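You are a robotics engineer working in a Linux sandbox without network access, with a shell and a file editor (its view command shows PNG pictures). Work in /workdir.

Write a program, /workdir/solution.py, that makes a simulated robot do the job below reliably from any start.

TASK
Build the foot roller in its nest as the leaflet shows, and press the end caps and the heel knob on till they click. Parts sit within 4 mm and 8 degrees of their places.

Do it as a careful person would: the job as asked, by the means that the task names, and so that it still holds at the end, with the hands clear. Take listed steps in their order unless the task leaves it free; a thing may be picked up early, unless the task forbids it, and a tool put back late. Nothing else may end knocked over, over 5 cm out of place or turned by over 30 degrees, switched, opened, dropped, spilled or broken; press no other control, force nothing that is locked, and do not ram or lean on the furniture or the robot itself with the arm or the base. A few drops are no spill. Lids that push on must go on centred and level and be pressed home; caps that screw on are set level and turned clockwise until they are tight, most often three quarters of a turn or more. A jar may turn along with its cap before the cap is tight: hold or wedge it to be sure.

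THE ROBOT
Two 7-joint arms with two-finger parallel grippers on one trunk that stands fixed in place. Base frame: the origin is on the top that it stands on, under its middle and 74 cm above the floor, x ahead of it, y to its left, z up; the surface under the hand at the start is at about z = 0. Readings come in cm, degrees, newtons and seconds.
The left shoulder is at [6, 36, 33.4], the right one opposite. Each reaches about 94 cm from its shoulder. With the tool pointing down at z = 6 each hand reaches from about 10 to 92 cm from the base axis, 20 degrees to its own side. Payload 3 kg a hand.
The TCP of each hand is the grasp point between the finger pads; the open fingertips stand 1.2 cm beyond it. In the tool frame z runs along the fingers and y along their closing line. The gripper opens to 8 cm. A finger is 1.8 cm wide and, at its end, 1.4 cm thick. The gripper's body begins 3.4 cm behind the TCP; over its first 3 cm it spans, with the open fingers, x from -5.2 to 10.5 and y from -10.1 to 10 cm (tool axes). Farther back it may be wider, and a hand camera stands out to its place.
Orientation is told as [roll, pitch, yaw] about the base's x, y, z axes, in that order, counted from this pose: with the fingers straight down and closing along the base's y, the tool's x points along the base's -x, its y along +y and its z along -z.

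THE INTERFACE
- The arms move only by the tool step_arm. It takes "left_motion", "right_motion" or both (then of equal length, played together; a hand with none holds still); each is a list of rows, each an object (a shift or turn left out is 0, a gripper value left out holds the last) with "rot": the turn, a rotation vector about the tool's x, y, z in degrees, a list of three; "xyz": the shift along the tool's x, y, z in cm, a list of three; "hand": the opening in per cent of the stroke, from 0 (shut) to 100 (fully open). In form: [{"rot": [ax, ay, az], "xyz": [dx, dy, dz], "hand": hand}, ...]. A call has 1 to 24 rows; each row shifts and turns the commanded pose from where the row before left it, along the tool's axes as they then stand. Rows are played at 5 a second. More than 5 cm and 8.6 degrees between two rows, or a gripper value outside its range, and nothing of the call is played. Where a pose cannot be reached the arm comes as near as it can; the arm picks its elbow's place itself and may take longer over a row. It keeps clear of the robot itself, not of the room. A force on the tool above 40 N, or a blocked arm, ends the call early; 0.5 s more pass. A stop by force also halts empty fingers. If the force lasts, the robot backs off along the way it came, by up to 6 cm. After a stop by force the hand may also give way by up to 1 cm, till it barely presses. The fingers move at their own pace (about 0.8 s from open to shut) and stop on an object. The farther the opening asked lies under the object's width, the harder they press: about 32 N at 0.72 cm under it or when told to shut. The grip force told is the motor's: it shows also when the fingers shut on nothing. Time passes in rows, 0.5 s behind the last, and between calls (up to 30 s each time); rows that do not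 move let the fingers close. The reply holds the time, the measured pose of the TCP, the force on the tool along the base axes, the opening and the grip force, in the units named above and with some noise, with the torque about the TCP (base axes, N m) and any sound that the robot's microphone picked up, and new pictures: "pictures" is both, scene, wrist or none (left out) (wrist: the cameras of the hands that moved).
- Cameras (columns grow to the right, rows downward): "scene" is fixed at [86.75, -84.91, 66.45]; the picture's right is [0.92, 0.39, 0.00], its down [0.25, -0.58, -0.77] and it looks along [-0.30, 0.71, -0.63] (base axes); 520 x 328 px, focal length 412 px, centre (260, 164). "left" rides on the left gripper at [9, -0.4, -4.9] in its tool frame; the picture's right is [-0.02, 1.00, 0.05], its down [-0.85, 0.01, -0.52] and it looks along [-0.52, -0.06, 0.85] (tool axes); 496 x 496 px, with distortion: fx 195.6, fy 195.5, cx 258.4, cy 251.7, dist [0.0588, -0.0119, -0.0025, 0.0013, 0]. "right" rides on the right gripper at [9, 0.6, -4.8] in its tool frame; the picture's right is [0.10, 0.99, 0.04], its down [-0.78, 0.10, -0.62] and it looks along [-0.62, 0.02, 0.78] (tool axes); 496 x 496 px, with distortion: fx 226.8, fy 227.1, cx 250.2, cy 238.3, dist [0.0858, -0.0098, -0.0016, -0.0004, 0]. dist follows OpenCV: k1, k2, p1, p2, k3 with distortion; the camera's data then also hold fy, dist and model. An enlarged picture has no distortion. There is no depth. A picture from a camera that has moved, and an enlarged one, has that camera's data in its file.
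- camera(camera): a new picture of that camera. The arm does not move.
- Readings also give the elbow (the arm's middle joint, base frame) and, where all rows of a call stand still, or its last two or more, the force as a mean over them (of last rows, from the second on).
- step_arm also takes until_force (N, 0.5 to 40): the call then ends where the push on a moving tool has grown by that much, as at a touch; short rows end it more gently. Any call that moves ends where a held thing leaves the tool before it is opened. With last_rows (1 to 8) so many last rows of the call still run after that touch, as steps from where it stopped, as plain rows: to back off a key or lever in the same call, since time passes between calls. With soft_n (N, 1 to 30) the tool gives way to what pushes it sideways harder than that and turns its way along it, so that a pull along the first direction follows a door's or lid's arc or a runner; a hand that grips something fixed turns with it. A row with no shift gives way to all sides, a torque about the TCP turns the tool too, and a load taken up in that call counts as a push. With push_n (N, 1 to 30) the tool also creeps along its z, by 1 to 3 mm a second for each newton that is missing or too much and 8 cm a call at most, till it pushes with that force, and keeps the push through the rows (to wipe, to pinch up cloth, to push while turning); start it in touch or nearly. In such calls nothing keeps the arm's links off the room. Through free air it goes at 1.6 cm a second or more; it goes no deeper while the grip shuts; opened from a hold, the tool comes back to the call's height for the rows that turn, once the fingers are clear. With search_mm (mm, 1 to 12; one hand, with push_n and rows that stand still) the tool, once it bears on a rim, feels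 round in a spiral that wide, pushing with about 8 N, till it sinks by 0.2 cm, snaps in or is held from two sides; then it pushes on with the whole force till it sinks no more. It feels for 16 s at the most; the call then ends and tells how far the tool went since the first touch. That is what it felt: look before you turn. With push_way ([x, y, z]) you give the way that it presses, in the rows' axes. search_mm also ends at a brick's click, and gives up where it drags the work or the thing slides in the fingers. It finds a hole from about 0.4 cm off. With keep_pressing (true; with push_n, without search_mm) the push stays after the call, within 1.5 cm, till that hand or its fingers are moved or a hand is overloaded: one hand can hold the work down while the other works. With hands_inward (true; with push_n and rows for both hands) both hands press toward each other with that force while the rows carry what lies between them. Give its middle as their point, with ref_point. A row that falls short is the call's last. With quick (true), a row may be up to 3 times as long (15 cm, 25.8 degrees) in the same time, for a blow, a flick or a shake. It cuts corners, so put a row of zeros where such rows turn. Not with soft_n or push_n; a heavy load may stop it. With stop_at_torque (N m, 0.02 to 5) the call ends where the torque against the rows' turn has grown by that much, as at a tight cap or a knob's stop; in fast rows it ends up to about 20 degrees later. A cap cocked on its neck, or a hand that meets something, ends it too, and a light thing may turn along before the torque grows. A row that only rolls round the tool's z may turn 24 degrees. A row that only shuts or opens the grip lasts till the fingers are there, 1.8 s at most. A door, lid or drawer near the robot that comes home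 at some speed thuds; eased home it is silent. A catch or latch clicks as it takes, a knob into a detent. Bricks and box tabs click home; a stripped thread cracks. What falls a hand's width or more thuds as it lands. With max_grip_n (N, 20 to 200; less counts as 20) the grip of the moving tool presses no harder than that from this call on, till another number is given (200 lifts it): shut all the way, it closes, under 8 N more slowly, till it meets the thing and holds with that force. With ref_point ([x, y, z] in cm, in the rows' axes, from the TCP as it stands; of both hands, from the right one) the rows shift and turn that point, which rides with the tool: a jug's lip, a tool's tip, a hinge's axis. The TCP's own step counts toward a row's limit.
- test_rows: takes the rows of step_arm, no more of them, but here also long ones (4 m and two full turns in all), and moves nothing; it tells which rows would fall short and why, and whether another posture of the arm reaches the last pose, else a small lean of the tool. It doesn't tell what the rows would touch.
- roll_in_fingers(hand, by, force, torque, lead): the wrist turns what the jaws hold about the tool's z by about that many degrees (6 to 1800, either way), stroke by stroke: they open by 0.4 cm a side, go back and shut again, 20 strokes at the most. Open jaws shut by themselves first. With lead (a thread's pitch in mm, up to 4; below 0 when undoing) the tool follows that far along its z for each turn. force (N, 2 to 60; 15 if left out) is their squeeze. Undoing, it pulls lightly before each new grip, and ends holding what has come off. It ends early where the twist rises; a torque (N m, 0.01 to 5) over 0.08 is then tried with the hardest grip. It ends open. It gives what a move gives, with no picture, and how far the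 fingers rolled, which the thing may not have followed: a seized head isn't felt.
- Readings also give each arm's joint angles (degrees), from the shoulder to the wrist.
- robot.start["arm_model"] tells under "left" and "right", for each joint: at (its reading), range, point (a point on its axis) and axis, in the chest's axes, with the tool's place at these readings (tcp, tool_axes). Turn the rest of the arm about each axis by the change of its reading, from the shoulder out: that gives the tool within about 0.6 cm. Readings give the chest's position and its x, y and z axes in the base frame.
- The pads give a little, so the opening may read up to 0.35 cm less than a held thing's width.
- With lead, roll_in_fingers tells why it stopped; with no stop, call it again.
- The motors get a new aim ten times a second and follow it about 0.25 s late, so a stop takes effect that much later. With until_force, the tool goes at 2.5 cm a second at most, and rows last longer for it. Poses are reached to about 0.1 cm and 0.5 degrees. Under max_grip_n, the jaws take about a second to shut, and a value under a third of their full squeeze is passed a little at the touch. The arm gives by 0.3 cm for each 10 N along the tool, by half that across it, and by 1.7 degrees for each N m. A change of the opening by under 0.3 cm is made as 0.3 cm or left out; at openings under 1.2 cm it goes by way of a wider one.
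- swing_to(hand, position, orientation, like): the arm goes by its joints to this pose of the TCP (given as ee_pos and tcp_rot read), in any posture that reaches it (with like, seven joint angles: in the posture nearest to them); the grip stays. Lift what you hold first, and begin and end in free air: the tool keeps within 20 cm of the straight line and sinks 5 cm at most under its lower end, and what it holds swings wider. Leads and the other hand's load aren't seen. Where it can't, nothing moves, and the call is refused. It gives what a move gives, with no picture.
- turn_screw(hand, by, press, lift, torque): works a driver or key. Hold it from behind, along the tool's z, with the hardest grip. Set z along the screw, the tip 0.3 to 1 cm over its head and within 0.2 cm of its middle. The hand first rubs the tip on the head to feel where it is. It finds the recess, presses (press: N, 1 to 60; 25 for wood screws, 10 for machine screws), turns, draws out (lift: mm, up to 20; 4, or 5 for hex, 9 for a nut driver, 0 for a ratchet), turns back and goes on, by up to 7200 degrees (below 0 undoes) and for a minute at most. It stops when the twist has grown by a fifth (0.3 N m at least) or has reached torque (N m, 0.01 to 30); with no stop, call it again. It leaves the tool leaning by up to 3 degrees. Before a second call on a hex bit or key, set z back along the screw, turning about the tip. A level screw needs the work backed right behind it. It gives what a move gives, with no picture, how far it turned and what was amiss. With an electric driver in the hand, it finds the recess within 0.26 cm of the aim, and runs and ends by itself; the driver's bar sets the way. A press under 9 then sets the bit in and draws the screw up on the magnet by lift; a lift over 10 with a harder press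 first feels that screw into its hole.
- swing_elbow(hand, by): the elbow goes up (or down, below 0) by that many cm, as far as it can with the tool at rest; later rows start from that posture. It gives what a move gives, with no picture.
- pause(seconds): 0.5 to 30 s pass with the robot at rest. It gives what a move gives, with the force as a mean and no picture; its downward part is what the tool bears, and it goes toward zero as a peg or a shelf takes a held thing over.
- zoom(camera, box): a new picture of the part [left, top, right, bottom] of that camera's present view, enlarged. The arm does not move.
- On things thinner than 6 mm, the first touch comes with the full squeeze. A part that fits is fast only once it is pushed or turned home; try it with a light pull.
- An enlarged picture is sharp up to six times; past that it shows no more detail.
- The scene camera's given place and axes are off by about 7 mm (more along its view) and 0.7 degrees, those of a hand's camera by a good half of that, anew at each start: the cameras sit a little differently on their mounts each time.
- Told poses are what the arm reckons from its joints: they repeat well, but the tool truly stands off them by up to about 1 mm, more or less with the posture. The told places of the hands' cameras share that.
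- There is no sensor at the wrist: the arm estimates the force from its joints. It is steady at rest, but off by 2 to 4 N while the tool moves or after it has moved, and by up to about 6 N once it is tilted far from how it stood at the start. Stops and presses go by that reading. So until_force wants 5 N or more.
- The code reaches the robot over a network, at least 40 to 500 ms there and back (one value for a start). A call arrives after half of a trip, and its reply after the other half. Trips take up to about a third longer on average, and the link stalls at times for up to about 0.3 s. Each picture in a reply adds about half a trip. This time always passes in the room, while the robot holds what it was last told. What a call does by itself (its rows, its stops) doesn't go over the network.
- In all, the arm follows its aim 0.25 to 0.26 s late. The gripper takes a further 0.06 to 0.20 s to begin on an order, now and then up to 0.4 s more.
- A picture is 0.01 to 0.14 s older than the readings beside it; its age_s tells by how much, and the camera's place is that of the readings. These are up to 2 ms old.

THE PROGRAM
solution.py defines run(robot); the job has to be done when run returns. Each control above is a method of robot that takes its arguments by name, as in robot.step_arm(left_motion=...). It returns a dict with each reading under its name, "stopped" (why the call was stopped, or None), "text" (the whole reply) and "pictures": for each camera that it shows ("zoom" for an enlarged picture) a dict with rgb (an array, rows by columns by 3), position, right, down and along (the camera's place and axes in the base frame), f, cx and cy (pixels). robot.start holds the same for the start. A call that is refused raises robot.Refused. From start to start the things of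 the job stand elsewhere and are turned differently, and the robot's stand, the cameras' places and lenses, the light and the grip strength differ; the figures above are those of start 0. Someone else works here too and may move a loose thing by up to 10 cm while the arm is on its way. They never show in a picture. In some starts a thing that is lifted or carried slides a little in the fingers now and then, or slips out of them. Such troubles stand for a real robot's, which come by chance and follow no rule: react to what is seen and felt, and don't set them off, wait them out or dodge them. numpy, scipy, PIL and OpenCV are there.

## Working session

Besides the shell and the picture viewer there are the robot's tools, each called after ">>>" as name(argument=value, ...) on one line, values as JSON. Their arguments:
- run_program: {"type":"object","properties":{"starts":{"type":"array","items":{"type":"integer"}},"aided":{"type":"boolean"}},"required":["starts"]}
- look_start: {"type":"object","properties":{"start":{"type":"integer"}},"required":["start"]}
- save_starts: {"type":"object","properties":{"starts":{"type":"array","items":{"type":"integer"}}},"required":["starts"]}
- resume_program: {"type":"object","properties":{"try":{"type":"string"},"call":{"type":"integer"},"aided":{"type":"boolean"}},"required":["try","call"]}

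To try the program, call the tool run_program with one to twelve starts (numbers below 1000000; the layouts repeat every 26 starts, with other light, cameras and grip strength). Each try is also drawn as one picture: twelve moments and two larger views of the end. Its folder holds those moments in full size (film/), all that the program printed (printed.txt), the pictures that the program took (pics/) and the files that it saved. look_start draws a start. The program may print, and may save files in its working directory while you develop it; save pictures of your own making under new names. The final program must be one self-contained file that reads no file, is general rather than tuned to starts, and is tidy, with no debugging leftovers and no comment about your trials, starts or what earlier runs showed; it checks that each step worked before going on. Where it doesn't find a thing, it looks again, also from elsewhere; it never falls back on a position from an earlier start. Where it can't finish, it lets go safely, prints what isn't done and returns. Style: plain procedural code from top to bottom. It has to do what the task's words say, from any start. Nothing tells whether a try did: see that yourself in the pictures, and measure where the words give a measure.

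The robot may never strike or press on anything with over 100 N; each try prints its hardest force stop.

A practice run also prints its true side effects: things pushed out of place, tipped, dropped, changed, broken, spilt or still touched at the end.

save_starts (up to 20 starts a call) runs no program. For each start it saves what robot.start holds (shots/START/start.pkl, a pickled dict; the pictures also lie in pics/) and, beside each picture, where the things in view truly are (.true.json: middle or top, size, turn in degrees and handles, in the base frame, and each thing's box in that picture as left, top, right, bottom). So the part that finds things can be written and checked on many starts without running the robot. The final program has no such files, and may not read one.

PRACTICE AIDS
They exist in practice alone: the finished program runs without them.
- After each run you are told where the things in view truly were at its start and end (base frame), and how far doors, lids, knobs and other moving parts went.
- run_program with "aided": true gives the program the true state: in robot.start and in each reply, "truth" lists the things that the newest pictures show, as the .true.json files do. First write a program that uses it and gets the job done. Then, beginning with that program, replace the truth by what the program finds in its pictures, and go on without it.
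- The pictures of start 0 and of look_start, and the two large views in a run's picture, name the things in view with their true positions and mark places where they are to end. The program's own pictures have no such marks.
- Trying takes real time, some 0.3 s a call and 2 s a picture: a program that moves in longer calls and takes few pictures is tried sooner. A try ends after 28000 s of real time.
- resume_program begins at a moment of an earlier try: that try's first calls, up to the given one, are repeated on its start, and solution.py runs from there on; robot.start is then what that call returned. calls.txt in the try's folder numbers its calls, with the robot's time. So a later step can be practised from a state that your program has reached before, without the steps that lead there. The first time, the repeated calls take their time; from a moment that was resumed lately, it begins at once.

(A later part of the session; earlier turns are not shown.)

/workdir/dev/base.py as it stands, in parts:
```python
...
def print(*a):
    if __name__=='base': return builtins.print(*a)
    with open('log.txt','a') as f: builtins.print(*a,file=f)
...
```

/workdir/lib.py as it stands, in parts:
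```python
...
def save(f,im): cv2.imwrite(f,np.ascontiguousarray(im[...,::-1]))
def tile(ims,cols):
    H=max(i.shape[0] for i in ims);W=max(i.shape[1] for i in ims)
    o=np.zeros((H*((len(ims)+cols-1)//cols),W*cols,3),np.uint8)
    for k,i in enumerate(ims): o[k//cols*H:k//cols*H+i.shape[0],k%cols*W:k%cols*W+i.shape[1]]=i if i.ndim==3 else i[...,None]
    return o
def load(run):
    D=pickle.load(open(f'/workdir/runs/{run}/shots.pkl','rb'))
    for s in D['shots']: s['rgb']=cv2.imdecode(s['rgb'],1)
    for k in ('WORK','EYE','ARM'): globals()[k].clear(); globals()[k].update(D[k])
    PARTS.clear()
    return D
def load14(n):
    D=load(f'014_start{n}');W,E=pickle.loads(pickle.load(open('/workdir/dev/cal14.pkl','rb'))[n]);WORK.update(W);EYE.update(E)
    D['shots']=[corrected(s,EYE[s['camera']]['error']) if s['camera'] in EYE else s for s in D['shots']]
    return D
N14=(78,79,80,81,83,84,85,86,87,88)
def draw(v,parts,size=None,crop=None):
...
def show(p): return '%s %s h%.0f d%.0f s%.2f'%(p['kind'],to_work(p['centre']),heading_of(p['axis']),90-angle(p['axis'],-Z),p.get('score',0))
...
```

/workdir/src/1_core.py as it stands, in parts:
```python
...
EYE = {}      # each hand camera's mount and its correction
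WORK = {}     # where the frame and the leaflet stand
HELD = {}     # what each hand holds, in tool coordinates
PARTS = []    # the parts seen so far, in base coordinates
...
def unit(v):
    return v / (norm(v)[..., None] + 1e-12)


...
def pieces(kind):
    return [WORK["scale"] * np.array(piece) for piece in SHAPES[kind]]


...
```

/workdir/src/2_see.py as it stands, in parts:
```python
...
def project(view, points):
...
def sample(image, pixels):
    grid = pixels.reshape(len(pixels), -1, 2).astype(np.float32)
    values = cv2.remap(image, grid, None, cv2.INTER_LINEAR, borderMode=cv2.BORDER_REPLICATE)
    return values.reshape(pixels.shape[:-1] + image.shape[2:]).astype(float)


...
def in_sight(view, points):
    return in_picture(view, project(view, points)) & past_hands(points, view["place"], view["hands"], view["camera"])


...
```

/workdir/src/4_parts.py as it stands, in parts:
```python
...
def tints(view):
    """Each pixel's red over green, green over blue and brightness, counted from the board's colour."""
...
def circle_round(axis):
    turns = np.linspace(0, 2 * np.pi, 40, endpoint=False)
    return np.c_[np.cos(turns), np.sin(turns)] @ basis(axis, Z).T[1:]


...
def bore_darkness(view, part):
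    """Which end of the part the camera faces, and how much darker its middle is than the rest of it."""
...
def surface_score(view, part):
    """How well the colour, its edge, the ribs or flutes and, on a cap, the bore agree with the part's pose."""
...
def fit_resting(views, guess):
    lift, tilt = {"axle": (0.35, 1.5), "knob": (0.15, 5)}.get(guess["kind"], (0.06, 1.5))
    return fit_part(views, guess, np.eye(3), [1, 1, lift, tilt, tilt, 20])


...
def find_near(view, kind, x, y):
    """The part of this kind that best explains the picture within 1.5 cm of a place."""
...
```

```bash
cd /workdir && cut -c1-200 runs/015_start4/log.txt | sed -n '1,75p'; echo ...; cut -c1-200 runs/015_start4/log.txt | tail -62 | grep -v END
```

```text
  50.0 frame 0.96 12 [56.09 -7.57  0.36] 32.02 102.76 [-0.57  0.03  0.78 -0.28  0.13 -0.08] [ 0.05 -0.14 -0.31 -0.32  0.44  0.24]
  71.0 survey right ('brown', 'teal') (-4, -26) [('brown', 6), ('teal', 6)]
  79.7 survey left ('axle',) (-8, 20) [('axle', 3)]
  83.1 survey left ('knob', 'cap') (-4, 39) [('knob', 1), ('cap', 3)]
  83.1     brown [ -0.52 -31.47   1.7 ] h88 d3 s0.74
  83.1     brown [ -7.22 -19.94   1.72] h89 d-2 s0.73
  83.1     brown [ -7.4  -31.46   1.73] h89 d1 s0.69
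  83.1     brown [ -7.3  -26.37   1.72] h175 d-1 s0.55
  83.1     brown [ -0.85 -25.66   1.74] h90 d0 s0.54
  83.1     brown [  6.1  -25.67   1.71] h90 d-0 s0.49
  83.1     teal [-14.22 -25.66   1.7 ] h90 d0 s0.91
  83.1     teal [-14.06 -19.83   1.7 ] h90 d-1 s0.90
  83.1     teal [  6.35 -31.54   1.7 ] h89 d1 s0.88
  83.1     teal [-14.16 -30.52   1.7 ] h87 d0 s0.86
  83.1     teal [  6.15 -19.89   1.7 ] h92 d-2 s0.85
  83.1     teal [ -0.52 -19.85   1.7 ] h94 d-2 s0.85
  83.1     axle [-17.16  12.78   0.87] h91 d1 s0.85
  83.1     axle [-9.32 12.86  1.12] h90 d0 s0.82
  83.1     axle [-13.2   12.87   1.17] h90 d0 s0.79
  83.1     knob [-9.29 43.44  1.33] h-87 d10 s0.63
  83.1     cap [ 0.44 35.37  1.09] h81 d-0 s0.96
  83.1     cap [ 6.32 35.4   1.09] h-91 d-0 s0.95
  83.1     cap [-7.42 34.86  1.09] h-87 d-0 s0.94
  83.1 fetch brown [ -7.22 -19.94   1.72] h89 d-2 s0.73 ('right', [7.0, 26.0, 0.0, 127.0, 0.0, 28.0, -114.0], [0.0, 0.0, -1.0], np.float64(4.89)) None
  93.8   close right brown [ -7.18 -19.91   1.74] h90 d-0 s0.89 err [ 0.05 -0.07 -0.06 -0.32 90.  ]
 100.6   grip 3.43 3.49 36.9 [ 2.4 -1.  -1.6]
 109.2    inspect brown 0.81 [-0.11 -0.   -0.03] [-1.   -0.    0.01] guess err [-0.03  0.06  0.07 -6.72 90.  ] fit err [-0.14  0.06  0.04 -6.73 90.  ]
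 109.2    refit 0.89 [ 0.   -0.08 -0.03] 0.12
 115.5   lowered 0 [6.02 4.11 2.88] [ 3.  -1.9 -0.3]
 120.5    glide off right [-0.07  0.11  0.09] [-0.74 -0.24 -0.2 ]
 120.5   placed brown [6.02 4.48 2.97] h-90 d-0 s0.89 err [ 0.09 -0.03  0.21 -0.21 90.  ] seen brown [6.   4.63 2.83] h-90 d-0 s0.49
 120.5 fetch teal [  6.15 -19.89   1.7 ] h92 d-2 s0.85 ('right', [12.0, 42.0, 0.0, 96.0, 0.0, 42.0, -112.0], [0.0, 0.0, -1.0], np.float64(4.81)) None
 128.0   close right teal [  6.16 -19.94   1.69] h90 d-0 s0.81 err [-0.03 -0.08 -0.1  -0.16 90.  ]
 135.1   grip 3.47 3.41 36.8 [ 1.1 -2.1  1.1]
 143.5    inspect teal 0.81 [-0.24  0.03  0.02] [-1.    0.    0.03] guess err [-0.04  0.04  0.07  3.34 89.  ] fit err [-0.28  0.07  0.09  3.35 89.  ]
 143.5    refit 0.93 [ 0.01 -0.03 -0.02] 0.05
 149.8   lowered 0 [6.06 1.1  2.9 ] [ 1.2 -0.2  0.4]
 154.4   placed teal [6.   1.58 2.94] h-90 d-0 s0.81 err [ 0.03 -0.05  0.18 -0.15 90.  ] seen teal [6.03 1.86 2.92] h-89 d-1 s0.57
 154.4 fetch teal [ -0.52 -19.85   1.7 ] h94 d-2 s0.85 ('right', [10.0, 33.0, 0.0, 113.0, 0.0, 34.0, -116.0], [0.0, 0.0, -1.0], np.float64(4.81)) None
 161.8   close right teal [ -0.53 -19.9    1.68] h90 d-0 s0.79 err [ 0.06 -0.03 -0.11 -2.76 90.  ]
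 169.1   grip 3.43 3.41 36.7 [ 1.2 -0.9  0.8]
 177.3    inspect teal 0.82 [-0.14 -0.   -0.08] [-1.   -0.    0.04] guess err [-0.07  0.05  0.07  8.23 89.  ] fit err [-0.21  0.05 -0.01  8.18 89.  ]
 177.3    refit 0.91 [-0.   -0.03 -0.02] -0.05
 183.8   lowered 0 [ 5.93 -1.66  2.94] [-0.6 -0.3 -0.8]
 185.3    glide off right [-0.08 -0.17  0.05] [ 0.76 -4.25  1.1 ]
 189.4   placed teal [ 5.89 -1.36  3.07] h-90 d-1 s0.79 err [-0.05 -0.02  0.31 -0.26 90.  ] seen teal [ 5.99 -1.05  2.9 ] h-90 d-0 s0.59
 189.4 fetch brown [  6.1  -25.67   1.71] h90 d-0 s0.49 ('right', [8.0, 45.0, -0.0, 90.0, 0.0, 45.0, -114.0], [0.0, 0.0, -1.0], np.float64(4.89)) None
 196.7   close right brown [  6.16 -25.75   1.73] h90 d-0 s0.87 err [ 0.05 -0.08 -0.06 -0.25 90.  ]
 204.2   grip 3.47 3.49 36.8 [-0.8 -2.  -0.3]
 211.5    inspect brown 0.72 [-0.08 -0.01  0.01] [-1.    0.    0.04] guess err [-0.06 -0.03 -0.03  0.25 90.  ] fit err [-0.14 -0.03 -0.02  0.25 90.  ]
 211.5    refit 0.99 [-0.   -0.   -0.02] -0.06
 217.8   lowered 0 [ 5.99 -4.32  2.95] [ 0.6 -1.4  0.6]
 220.8   placed brown [ 5.99 -4.32  2.95] h-90 d-0 s0.87 err [ 0.02 -0.09  0.19 -0.25 90.  ] seen brown [ 6.   -4.13  2.81] h-90 d-0 s0.56
 220.8 fetch axle [-9.32 12.86  1.12] h90 d0 s0.82 ('left', [48.0, 25.0, -1.0, 126.0, -3.0, 38.0, -189.0], [0.0, 0.17, -0.98], np.float64(2.76)) None
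 230.3   close left axle [-9.33 12.87  1.35] h90 d-0 s0.74 err [-0.11 -0.04  0.07  0.18 90.  ]
 237.2   grip 2.07 2.16 36.9 [0.7 1.2 0.6]
 243.9    inspect axle 0.88 [ 0.09 -0.01 -0.  ] [-0.98 -0.02  0.17] guess err [ 0.09  0.15 -0.01  2.85 90.  ] fit err [ 0.18  0.04 -0.02  2.19 90.  ]
 245.6    refit 0.93 [ 0.04 -0.04  0.  ] -0.02
 245.6    inspect axle 0.54 [ 0.05 -0.02  0.08] [-0.98 -0.01  0.17] guess err [ 0.05  0.09 -0.08  0.15 90.  ] fit err [ 0.1  -0.   -0.01 -0.32 90.  ]
 259.8    glide off left [0.08 0.14 0.1 ] [-3.93  7.29 -2.3 ]
 259.8   pushed 0 0 [6.08 8.2  3.05] [-3.93  7.29 -2.3 ]
 264.3    glide off left [ 0.07 -0.04  0.18] [-0.74 -0.24 -0.3 ]
 264.3   placed axle [6.08 8.2  3.07] h-90 d-0 s0.74 err [ 0.07  0.1   0.24  0.03 90.  ] seen axle [6.05 8.2  2.85] h-90 d-0 s0.55
 264.3 fetch teal [-14.06 -19.83   1.7 ] h90 d-1 s0.90 ('right', [4.0, 19.0, 0.0, 139.0, 0.0, 22.0, -118.0], [0.0, 0.0, -1.0], np.float64(4.81)) None
 272.3   close right teal [-13.93 -19.84   1.68] h91 d-0 s0.80 err [ 0.08  0.02 -0.11  0.95 90.  ]
 279.8   grip 3.43 3.41 36.9 [-1.  -0.3 -1.3]
 288.3    inspect teal 0.82 [-0.11  0.01 -0.1 ] [-1.    0.    0.05] guess err [-0.05  0.05  0.06 -6.55 90.  ] fit err [-0.16  0.06 -0.04 -6.56 90.  ]
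 288.3    refit 0.95 [ 0.06 -0.12 -0.01] 0.31
 294.6   lowered 0 [-0.01  4.1   2.92] [ 1.  -0.4  0.2]
 296.1    glide off right [ 0.01 -0.21  0.06] [ 0.7  -4.92  0.  ]
 300.1   placed teal [0.01 4.38 3.1 ] h-91 d-0 s0.80 err [-0.1   0.01  0.34 -0.65 90.  ] seen teal [0.1  4.66 2.92] h-90 d-0 s0.40
 300.1 fetch brown [ -0.85 -25.66   1.74] h90 d0 s0.54 ('right', [5.0, 36.0, 0.0, 107.0, 0.0, 37.0, -117.0], [0.0, 0.0, -1.0], np.float64(4.89)) None
 307.5   close right brown [ -0.59 -25.76   1.73] h89 d-0 s0.88 err [ 0.07 -0.08  0.04 -0.51 90.  ]
 315.0   grip 3.47 3.49 36.5 [ 0.9 -1.3  0. ]
 322.7    inspect brown 0.77 [-0.11  0.01 -0.03] [-1.    0.    0.04] guess err [-0.06  0.01  0.03  3.09 89.  ] fit err [-0.17  0.02  0.    3.12 89.  ]
...
 566.1   grip 3.43 3.49 36.9 [-0.2 -1.2  0.2]
 573.7    inspect brown 0.7 [-0.05  0.01 -0.07] [-1.    0.    0.09] guess err [-0.03 -0.01  0.03 -0.86 90.  ] fit err [-0.08 -0.   -0.04 -0.82 90.  ]
 573.7    refit 0.97 [ 0.02 -0.01 -0.01] 0.14
 580.0   lowered 0 [-6.02 -4.32  2.9 ] [ 1.5  0.7 -1.4]
 583.5   placed brown [-6.02 -4.32  2.9 ] h-90 d-0 s0.89 err [ 0.07 -0.06  0.14  0.24 90.  ] seen brown [-6.03 -4.16  2.82] h-90 d-0 s0.52
 583.5 fetch axle [-17.16  12.78   0.87] h91 d1 s0.85 None None
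 599.8 survey left ('axle',) (-8, 20) [('axle', 2)]
 599.8 fetch axle [-17.12  12.84   1.  ] h91 d-0 s0.85 ('left', [56.0, 24.0, -0.0, 128.0, -0.0, 38.0, -181.0], [-0.0, 0.17, -0.98], np.float64(3.56)) None
 607.2   close left axle [-17.06  12.93   1.31] h90 d-0 s0.70 err [-0.06 -0.02  0.05  0.25 90.  ]
 614.1   grip 2.07 2.16 37.2 [-1.7 -1.1  0.7]
 623.8    inspect axle 0.53 [0.04 0.   0.12] [-0.99  0.    0.14] guess err [ 0.01 -0.04 -0.1  -1.08 90.  ] fit err [ 0.01 -0.01 -0.24 -0.92 90.  ]
 625.5    refit 0.0 [0. 0. 0.] 0.0
 625.5    inspect axle 0.47 [-0.08  0.03  0.18] [-0.99  0.01  0.16] guess err [ 0.02 -0.11 -0.1  -0.18 90.  ] fit err [-0.07 -0.01 -0.02  0.26 90.  ]
 639.6    glide off left [-0.02  0.21 -0.01] [-2.92  6.07  2.2 ]
 639.6   pushed 0 0 [-6.02  8.26  2.93] [-2.92  6.07  2.2 ]
 643.8   placed axle [-6.03  8.18  2.93] h-90 d0 s0.70 err [ 0.02  0.02  0.03  0.32 90.  ] seen axle [-6.02  8.22  2.86] h-90 d-0 s0.59
 643.8 fetch cap [ 6.32 35.4   1.09] h-91 d-0 s0.95 ('right', [76.0, 53.0, -21.0, 81.0, 22.0, 50.0, 107.0], [0.0, 0.0, -1.0], np.float64(3.56)) None
 653.5   close right cap [ 6.37 35.03  1.1 ] h54 d90 s0.75 err [  0.04  -0.23  -0.01 -36.09  90.  ]
 653.5 fetch cap [ 6.37 35.03  1.1 ] h54 d90 s0.75 ('left', [24.0, 24.0, -1.0, 131.0, -19.0, 67.0, -12.0], [-0.11, 0.69, -0.72], np.float64(3.56)) [ 2.   15.    1.54]
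 693.0   close left cap [ 6.33 35.29  1.09] h-90 d0 s0.96 err [-0.01  0.04 -0.02  0.13 90.  ]
 693.0 fetch cap [ 0.44 35.37  1.09] h81 d-0 s0.96 ('right', [62.0, 42.0, -0.0, 98.0, 0.0, 41.0, -51.0], [0.0, 0.0, -1.0], np.float64(3.56)) None
 701.7   close right cap [ 0.58 35.48  1.13] h-94 d89 s0.79 err None
 701.7 fetch cap [ 0.58 35.48  1.13] h-94 d89 s0.79 ('left', [12.0, 5.0, 0.0, 164.0, 121.0, 38.0, 13.0], [-0.04, -0.69, -0.72], np.float64(3.56)) [ 2.   15.    1.54]
 740.8   close left cap [ 0.47 35.34  1.09] h83 d-0 s0.96 err None
 740.8 fetch cap [-7.42 34.86  1.09] h-87 d-0 s0.94 ('right', [29.0, 37.0, 35.0, 119.0, -57.0, 30.0, -197.0], [0.21, 0.01, -0.98], np.float64(3.56)) None
 752.1   close right cap [-7.31 34.53  1.1 ] h13 d89 s0.74 err None
 752.1 fetch cap [-7.31 34.53  1.1 ] h13 d89 s0.74 ('left', [50.0, 14.0, -1.0, 149.0, -33.0, 57.0, -13.0], [0.37, 0.59, -0.72], np.float64(3.56)) [ 2.   15.    1.54]
 790.3   close left cap [-7.42 34.75  1.09] h-88 d0 s0.96 err None
 790.3 fetch cap [ 6.33 35.29  1.09] h-90 d0 s0.96 ('right', [75.0, 52.0, -20.0, 81.0, 21.0, 50.0, 107.0], [0.0, 0.0, -1.0], np.float64(3.56)) None
 800.6   close right cap [ 6.4  35.08  1.12] h90 d89 s0.77 err [ 0.06 -0.18  0.01  0.13 90.  ]
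 800.6 fetch cap [ 6.4  35.08  1.12] h90 d89 s0.77 ('left', [26.0, 23.0, -1.0, 133.0, -24.0, 65.0, -15.0], [-0.0, 0.69, -0.72], np.float64(3.56)) [ 2.   15.    1.54]
 839.8   close left cap [ 6.34 35.3   1.09] h-90 d0 s0.96 err [ 0.01  0.05 -0.02 -0.02 90.  ]
 839.8 fetch cap [ 0.47 35.34  1.09] h83 d-0 s0.96 ('right', [62.0, 42.0, -0.0, 98.0, 0.0, 41.0, -53.0], [0.0, 0.0, -1.0], np.float64(3.56)) None
 848.6   close right cap [ 0.56 35.54  1.09] h-104 d90 s0.72 err None
 848.6 fetch cap [ 0.56 35.54  1.09] h-104 d90 s0.72 ('left', [10.0, 6.0, 1.0, 163.0, 107.0, 40.0, 15.0], [-0.17, -0.67, -0.72], np.float64(3.56)) [ 2.   15.    1.54]
 884.5   close left cap [ 0.45 35.34  1.09] h83 d-0 s0.97 err None
 884.5 fetch cap [-7.42 34.75  1.09] h-88 d0 s0.96 ('right', [30.0, 37.0, 35.0, 119.0, -57.0, 30.0, -197.0], [0.21, 0.01, -0.98], np.float64(3.56)) None
 894.1   close right cap [-7.31 34.53  1.1 ] h35 d89 s0.67 err None
 902.4 survey left ('cap',) (-4, 39) [('cap', 3)]
 902.4 fetch cap [ 6.3  35.37  1.08] h-91 d-0 s0.93 ('right', [77.0, 53.0, -23.0, 81.0, 24.0, 51.0, 107.0], [0.0, 0.0, -1.0], np.float64(3.56)) None
 913.3   close right cap [ 6.37 35.05  1.1 ] h83 d90 s0.74 err [ 0.03 -0.2  -0.01 -7.08 90.  ]
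 913.3 fetch cap [ 6.37 35.05  1.1 ] h83 d90 s0.74 ('left', [27.0, 22.0, -1.0, 135.0, -29.0, 63.0, -17.0], [0.09, 0.69, -0.72], np.float64(3.56)) [ 2.   15.    1.54]
 952.6   close left cap [ 6.34 35.28  1.09] h-90 d0 s0.96 err [ 0.01  0.03 -0.02  0.1  90.  ]
 952.6 fetch cap [ 0.45 35.34  1.09] h82 d-0 s0.96 ('right', [62.0, 42.0, -0.0, 98.0, 0.0, 41.0, -52.0], [0.0, 0.0, -1.0], np.float64(3.56)) None
 961.4   close right cap [ 0.6  35.54  1.1 ] h-91 d90 s0.70 err None
 981.3 cpu 237.8
```

```bash
cd /workdir && cat >> lib.py <<'E'
def log(*a): pass
def keep(v,*a,**k): return v
def use(v):
    WORK.update(v['WORK']);PARTS[:]=[dict(p) for p in v['PARTS']];HELD.clear();HELD.update(v['HELD'])
    if v.get('board') is not None: EYE[v['camera']]['board']=v['board']
    return v
def label(im,t): cv2.putText(im,t,(2,12),0,.4,(255,255,255));return im
def small(v,parts,size=248): return label(cv2.resize(draw(v,parts),(size,size),interpolation=cv2.INTER_AREA),'%s %.0f'%(v['tag'],v.get('t',0)))
def mid(p): return p['centre']+(p['axis']*7.88*WORK['scale'] if p['kind']=='axle' else 0)
E
cat > sh.py <<'E'
# python3 sh.py run size cols t1 t2-t3 tag...
exec(open('lib.py').read())
D=load(sys.argv[1]);ims=[]
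for v in D['shots']:
    for a in sys.argv[4:]:
        r=a.split('-')
        if a==v['tag'] or (a[0].isdigit() and float(r[0])-.6<=v['t']<=float(r[-1])+.6):
            use(v);ims.append(small(v,[v['fit']] if 'fit' in v else PARTS,int(sys.argv[2])));break
save('v/a.png',tile(ims,int(sys.argv[3])))
E
rm -f v/a.png; python3 sh.py 015_start4 310 5 109.2 143.5 220.8 245.6 264.3 625.5 653.5 693 701.7 583.5 final
```

```text
(no output)
```

View /workdir/v/a.png

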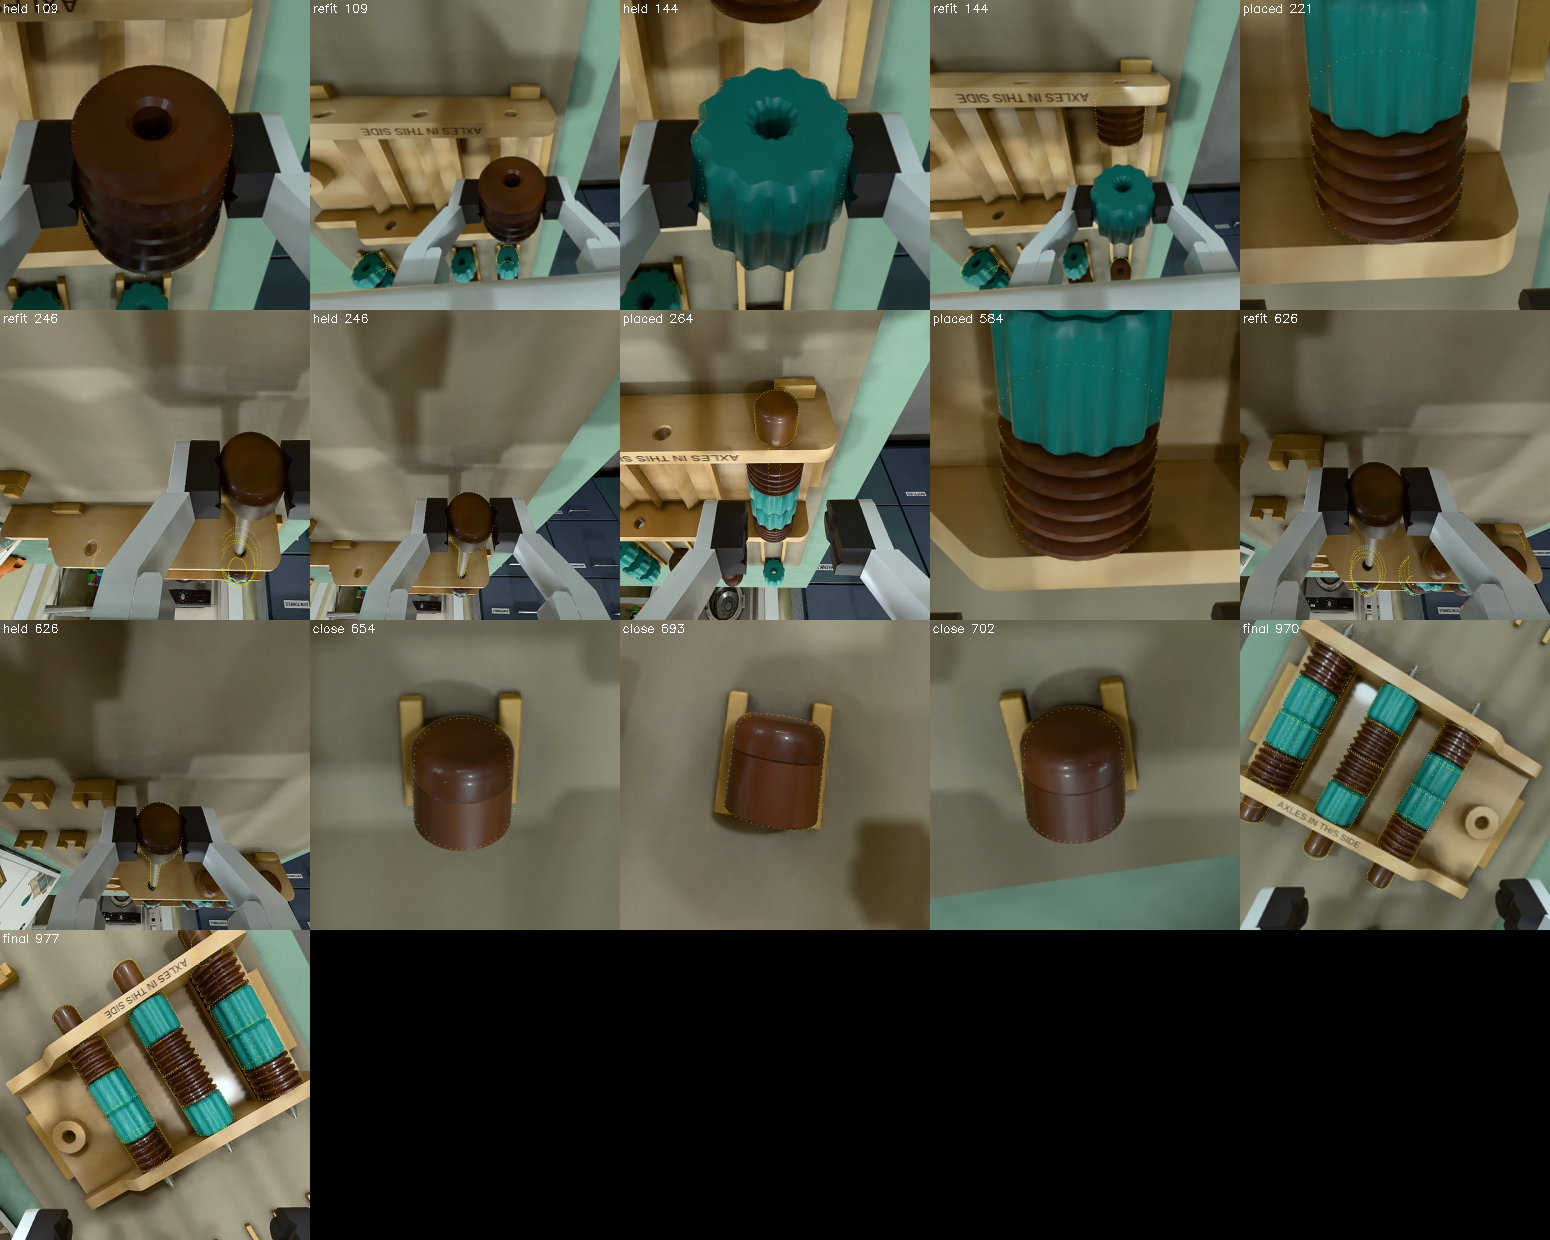

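```bash
cd /workdir && cat > t.py <<'E'
exec(open('lib.py').read())
R=[]
def prof(v,p):
    te=unit(v['place']-p['centre'])@p['axis'];end=np.sign(te)
    m=p['centre']+end*pieces('cap')[0][-1,0]*p['axis']
    if abs(te)<.3 or not in_sight(v,m[None])[0] or p['score']<.6: return
    L=[sample(tints(v),project(v,m+r*circle_round(p['axis'])))[:,2] for r in (.1,.2,.3,.4,.5,.6,.7,.8)]
    R.append(np.r_[te,np.percentile(L,30,axis=1),bore_darkness(v,p)[1],np.percentile(L[5]-L[2],[25,50,75])])
for n in N14[::2]:
    D=load14(n);k=0
    for v in D['shots']:
        if v['tag']=='caps': tints(v)
        if v['tag']=='cap':
            prof(v,find_near(v,'cap',(6.3,.4,-5.5)[k%3],35.3));k+=1
D=load('015_start4')
for v in D['shots']:
    if v['tag']=='close' and v['guess']['kind']=='cap' and v['camera']=='right' and v['t']<760:
        use(v);prof(v,fit_resting([v],v['guess']))
R=np.array(R);print(R[R[:,0].argsort()])
E
OMP_NUM_THREADS=1 python3 t.py
```

```text
[[-0.74 -1.74 -1.75 -1.73 -1.78 -1.75 -1.78 -1.69 -1.69  0.01 -0.05 -0.01  0.05]
 [-0.5  -1.09 -1.11 -1.12 -1.15 -1.16 -1.16 -1.17 -1.04 -0.05 -0.04  0.06  0.21]
 [-0.47 -1.25 -1.29 -1.29 -1.3  -1.29 -1.27 -1.26 -1.27  0.04 -0.01  0.03  0.05]
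 [-0.43 -1.32 -1.35 -1.32 -1.33 -1.32 -1.32 -1.3  -1.27  0.04  0.    0.12  0.3 ]
 [-0.42 -0.89 -0.92 -0.93 -0.93 -0.93 -0.95 -0.93 -0.93 -0.01 -0.04 -0.02  0.03]
 [-0.41 -1.26 -1.27 -1.29 -1.27 -1.25 -1.23 -1.22 -1.25  0.04  0.02  0.06  0.19]
 [ 0.33 -2.46 -2.4  -1.84 -1.55 -1.45 -1.37 -1.24 -1.17  1.12  0.03  0.47  0.82]
 [ 0.36 -2.36 -2.31 -2.29 -1.58 -1.34 -1.21 -1.18 -1.19  1.13 -0.06  0.33  1.28]
 [ 0.41 -1.67 -1.72 -1.91 -1.38 -1.17 -1.12 -1.11 -1.12  0.61 -0.03  0.77  0.92]
 [ 0.43 -3.04 -3.04 -2.93 -1.88 -1.6  -1.6  -1.64 -1.66  1.43  0.02  0.77  1.49]
 [ 0.45 -1.74 -1.81 -1.93 -1.72 -1.2  -1.2  -1.19 -1.17  0.62 -0.03  0.55  0.74]
 [ 0.49 -2.46 -2.55 -2.37 -2.16 -1.41 -1.39 -1.45 -1.47  1.12  0.02  0.82  1.12]
 [ 0.5  -2.68 -2.67 -2.73 -2.62 -1.57 -1.47 -1.54 -1.53  1.12 -0.05  1.16  1.34]
 [ 0.52 -1.81 -1.75 -1.69 -1.72 -1.71 -1.67 -1.6  -1.58  0.17  0.01  0.13  0.32]
 [ 0.55 -2.09 -2.4  -2.6  -2.43 -1.45 -1.33 -1.4  -1.44  1.    0.23  0.56  1.5 ]
 [ 0.58 -1.93 -2.37 -2.47 -2.6  -1.74 -1.43 -1.4  -1.36  0.98  0.11  0.6   1.15]
 [ 0.58 -3.26 -3.19 -3.21 -2.77 -1.83 -1.84 -1.86 -1.92  1.35  0.35  1.09  1.49]
 [ 0.62 -2.85 -3.05 -3.19 -3.15 -2.14 -1.6  -1.7  -1.72  1.38  0.19  0.84  1.69]
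 [ 0.63 -3.01 -3.06 -3.06 -3.08 -2.27 -1.77 -1.85 -1.87  1.23  0.02  0.72  1.42]
 [ 0.65 -2.55 -2.98 -3.11 -3.07 -2.24 -1.6  -1.61 -1.62  1.37  0.15  0.76  1.58]
 [ 0.69 -3.22 -3.17 -3.17 -3.1  -1.92 -1.75 -1.77 -1.77  1.37  0.33  1.3   1.51]]
```

```bash
cd /workdir && cat > t.py <<'E'
exec(open('lib.py').read())
D=load('015_start4');ims=[]
for v in D['shots']:
    if v['tag']=='close' and v['guess']['kind']=='cap' and v['camera']=='right' and v['t']<760:
        use(v);p=fit_resting([v],v['guess']);print(show(p),surface_score(v,p),show(v['fit']),surface_score(v,v['fit']))
        ims+=[draw(v,[q],300,(p['centre'],1.8)) for q in (p,v['fit'])]
    if v['tag']=='close' and v['guess']['kind']=='cap' and v['camera']=='left' and v['t']<750: ims+=[draw(v,[v['fit']],300,(v['fit']['centre'],1.5))]
save('v/a.png',tile(ims,4))
E
rm v/a.png; OMP_NUM_THREADS=1 python3 t.py
```

```text
cap [ 6.37 35.32  1.1 ] h-89 d-0 s0.09 0.09322761024771578 cap [ 6.37 35.03  1.1 ] h54 d90 s0.75 0.88560797409758
cap [ 0.54 35.22  1.11] h83 d-0 s0.00 0.0 cap [ 0.58 35.48  1.13] h-94 d89 s0.79 0.909406225836561
cap [-7.36 34.81  1.1 ] h-88 d-0 s0.17 0.16974128550742212 cap [-7.31 34.53  1.1 ] h13 d89 s0.74 0.9327465430704812
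```

View /workdir/v/a.png

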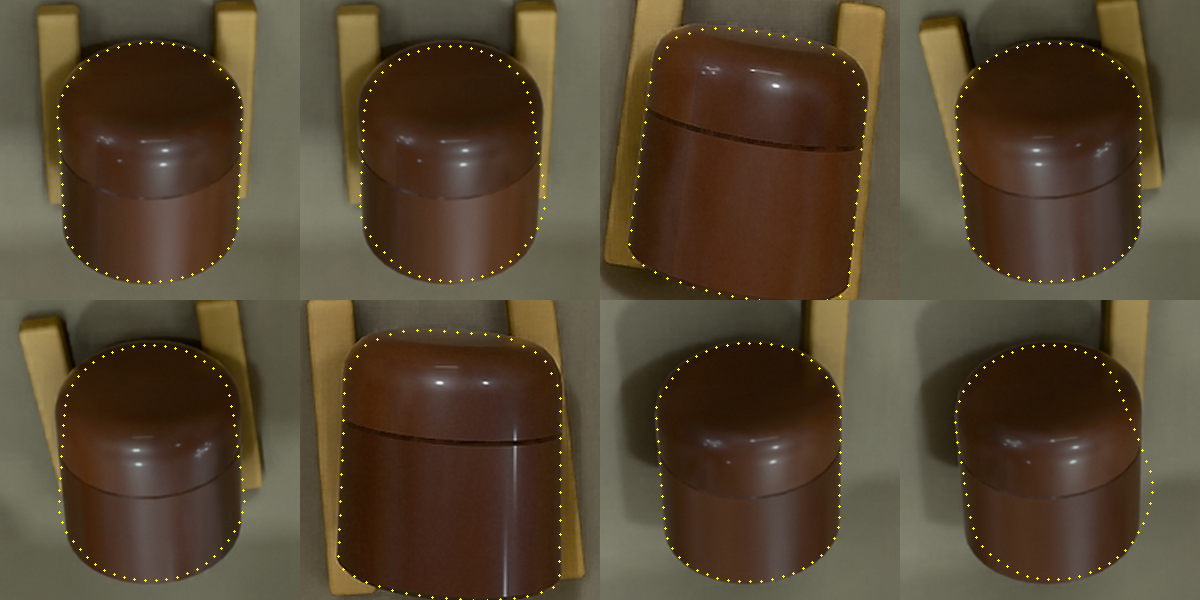

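```bash
cd /workdir && cat > t.py <<'E'
exec(open('lib.py').read())
D=load('015_start4');last={}
for v in D['shots']:
    b=v.get('board')
    if b is not None and not np.allclose(last.get(v['camera'],0),b): print(v['t'],v['tag'],v['camera'],b,end=' | ');last[v['camera']]=b
for n in (78,81,85):
    D=load14(n);print()
    for v in D['shots']:
        if v['tag'] in('frame','rollers','axles','caps'): tints(v);print(v['camera'][0]+v['tag'][0],EYE[v['camera']]['board'],end='')
E
OMP_NUM_THREADS=1 python3 t.py
```

```text
71.0 survey right [0.01 0.17 4.64] | 79.7 survey left [0.05 0.17 4.99] | 83.1 survey left [0.04 0.17 4.84] | 230.3 close left [0.05 0.17 4.89] | 243.9 held left [0.06 0.19 4.78] | 245.6 held left [0.11 0.26 4.75] | 264.3 placed left [0.09 0.24 4.7 ] | 412.4 close left [0.05 0.16 4.83] | 425.9 held left [0.06 0.19 4.83] | 427.6 held left [0.16 0.4  4.69] | 445.6 placed left [0.08 0.21 4.86] | 573.7 held right [0.28 0.37 3.78] | 599.8 survey left [0.05 0.17 5.  ] | 607.2 close left [0.05 0.17 4.84] | 623.8 held left [0.07 0.2  4.75] | 625.5 held left [0.17 0.44 4.56] | 643.8 placed left [0.06 0.19 4.86] | 902.4 survey left [0.04 0.17 4.97] | 
lf [0.15 0.21 4.68]lf [0.15 0.22 4.59]lf [0.15 0.22 4.62]lf [0.14 0.18 4.81]lf [0.15 0.22 4.63]lf [0.16 0.23 4.64]la [0.15 0.2  4.7 ]la [0.14 0.18 4.81]lc [0.14 0.18 4.85]lc [0.14 0.17 4.86]rf [0.16 0.19 4.73]rf [0.15 0.21 4.66]rf [0.16 0.2  4.73]rf [0.16 0.19 4.85]rf [0.18 0.23 4.72]rf [0.16 0.19 4.77]rr [0.16 0.2  4.66]rr [0.16 0.2  4.68]
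lf [0.18 0.25 4.96]lf [0.2  0.33 4.71]lf [0.19 0.27 4.93]lf [0.18 0.25 5.07]lf [0.19 0.27 4.96]lf [0.18 0.25 5.09]la [0.18 0.26 5.05]la [0.18 0.25 5.02]lc [0.18 0.25 5.  ]lc [0.19 0.3  4.87]rf [0.14 0.22 4.95]rf [0.15 0.26 4.7 ]rf [0.14 0.24 4.85]rf [0.15 0.23 4.85]rf [0.15 0.24 4.9 ]rf [0.15 0.23 4.83]rr [0.14 0.23 4.75]rr [0.15 0.24 4.77]
lf [0.12 0.3  4.69]lf [0.1  0.27 4.67]lf [0.11 0.28 4.68]lf [0.12 0.3  4.63]lf [0.12 0.3  4.64]lf [0.12 0.31 4.59]la [0.13 0.32 4.6 ]la [0.12 0.31 4.61]lc [0.12 0.31 4.57]lc [0.12 0.3  4.61]rf [0.04 0.22 4.93]rf [0.08 0.29 4.6 ]rf [0.04 0.23 4.9 ]rf [0.05 0.24 4.86]rf [0.04 0.23 4.91]rf [0.05 0.25 4.83]rr [0.07 0.28 4.61]rr [0.05 0.24 4.74]
```

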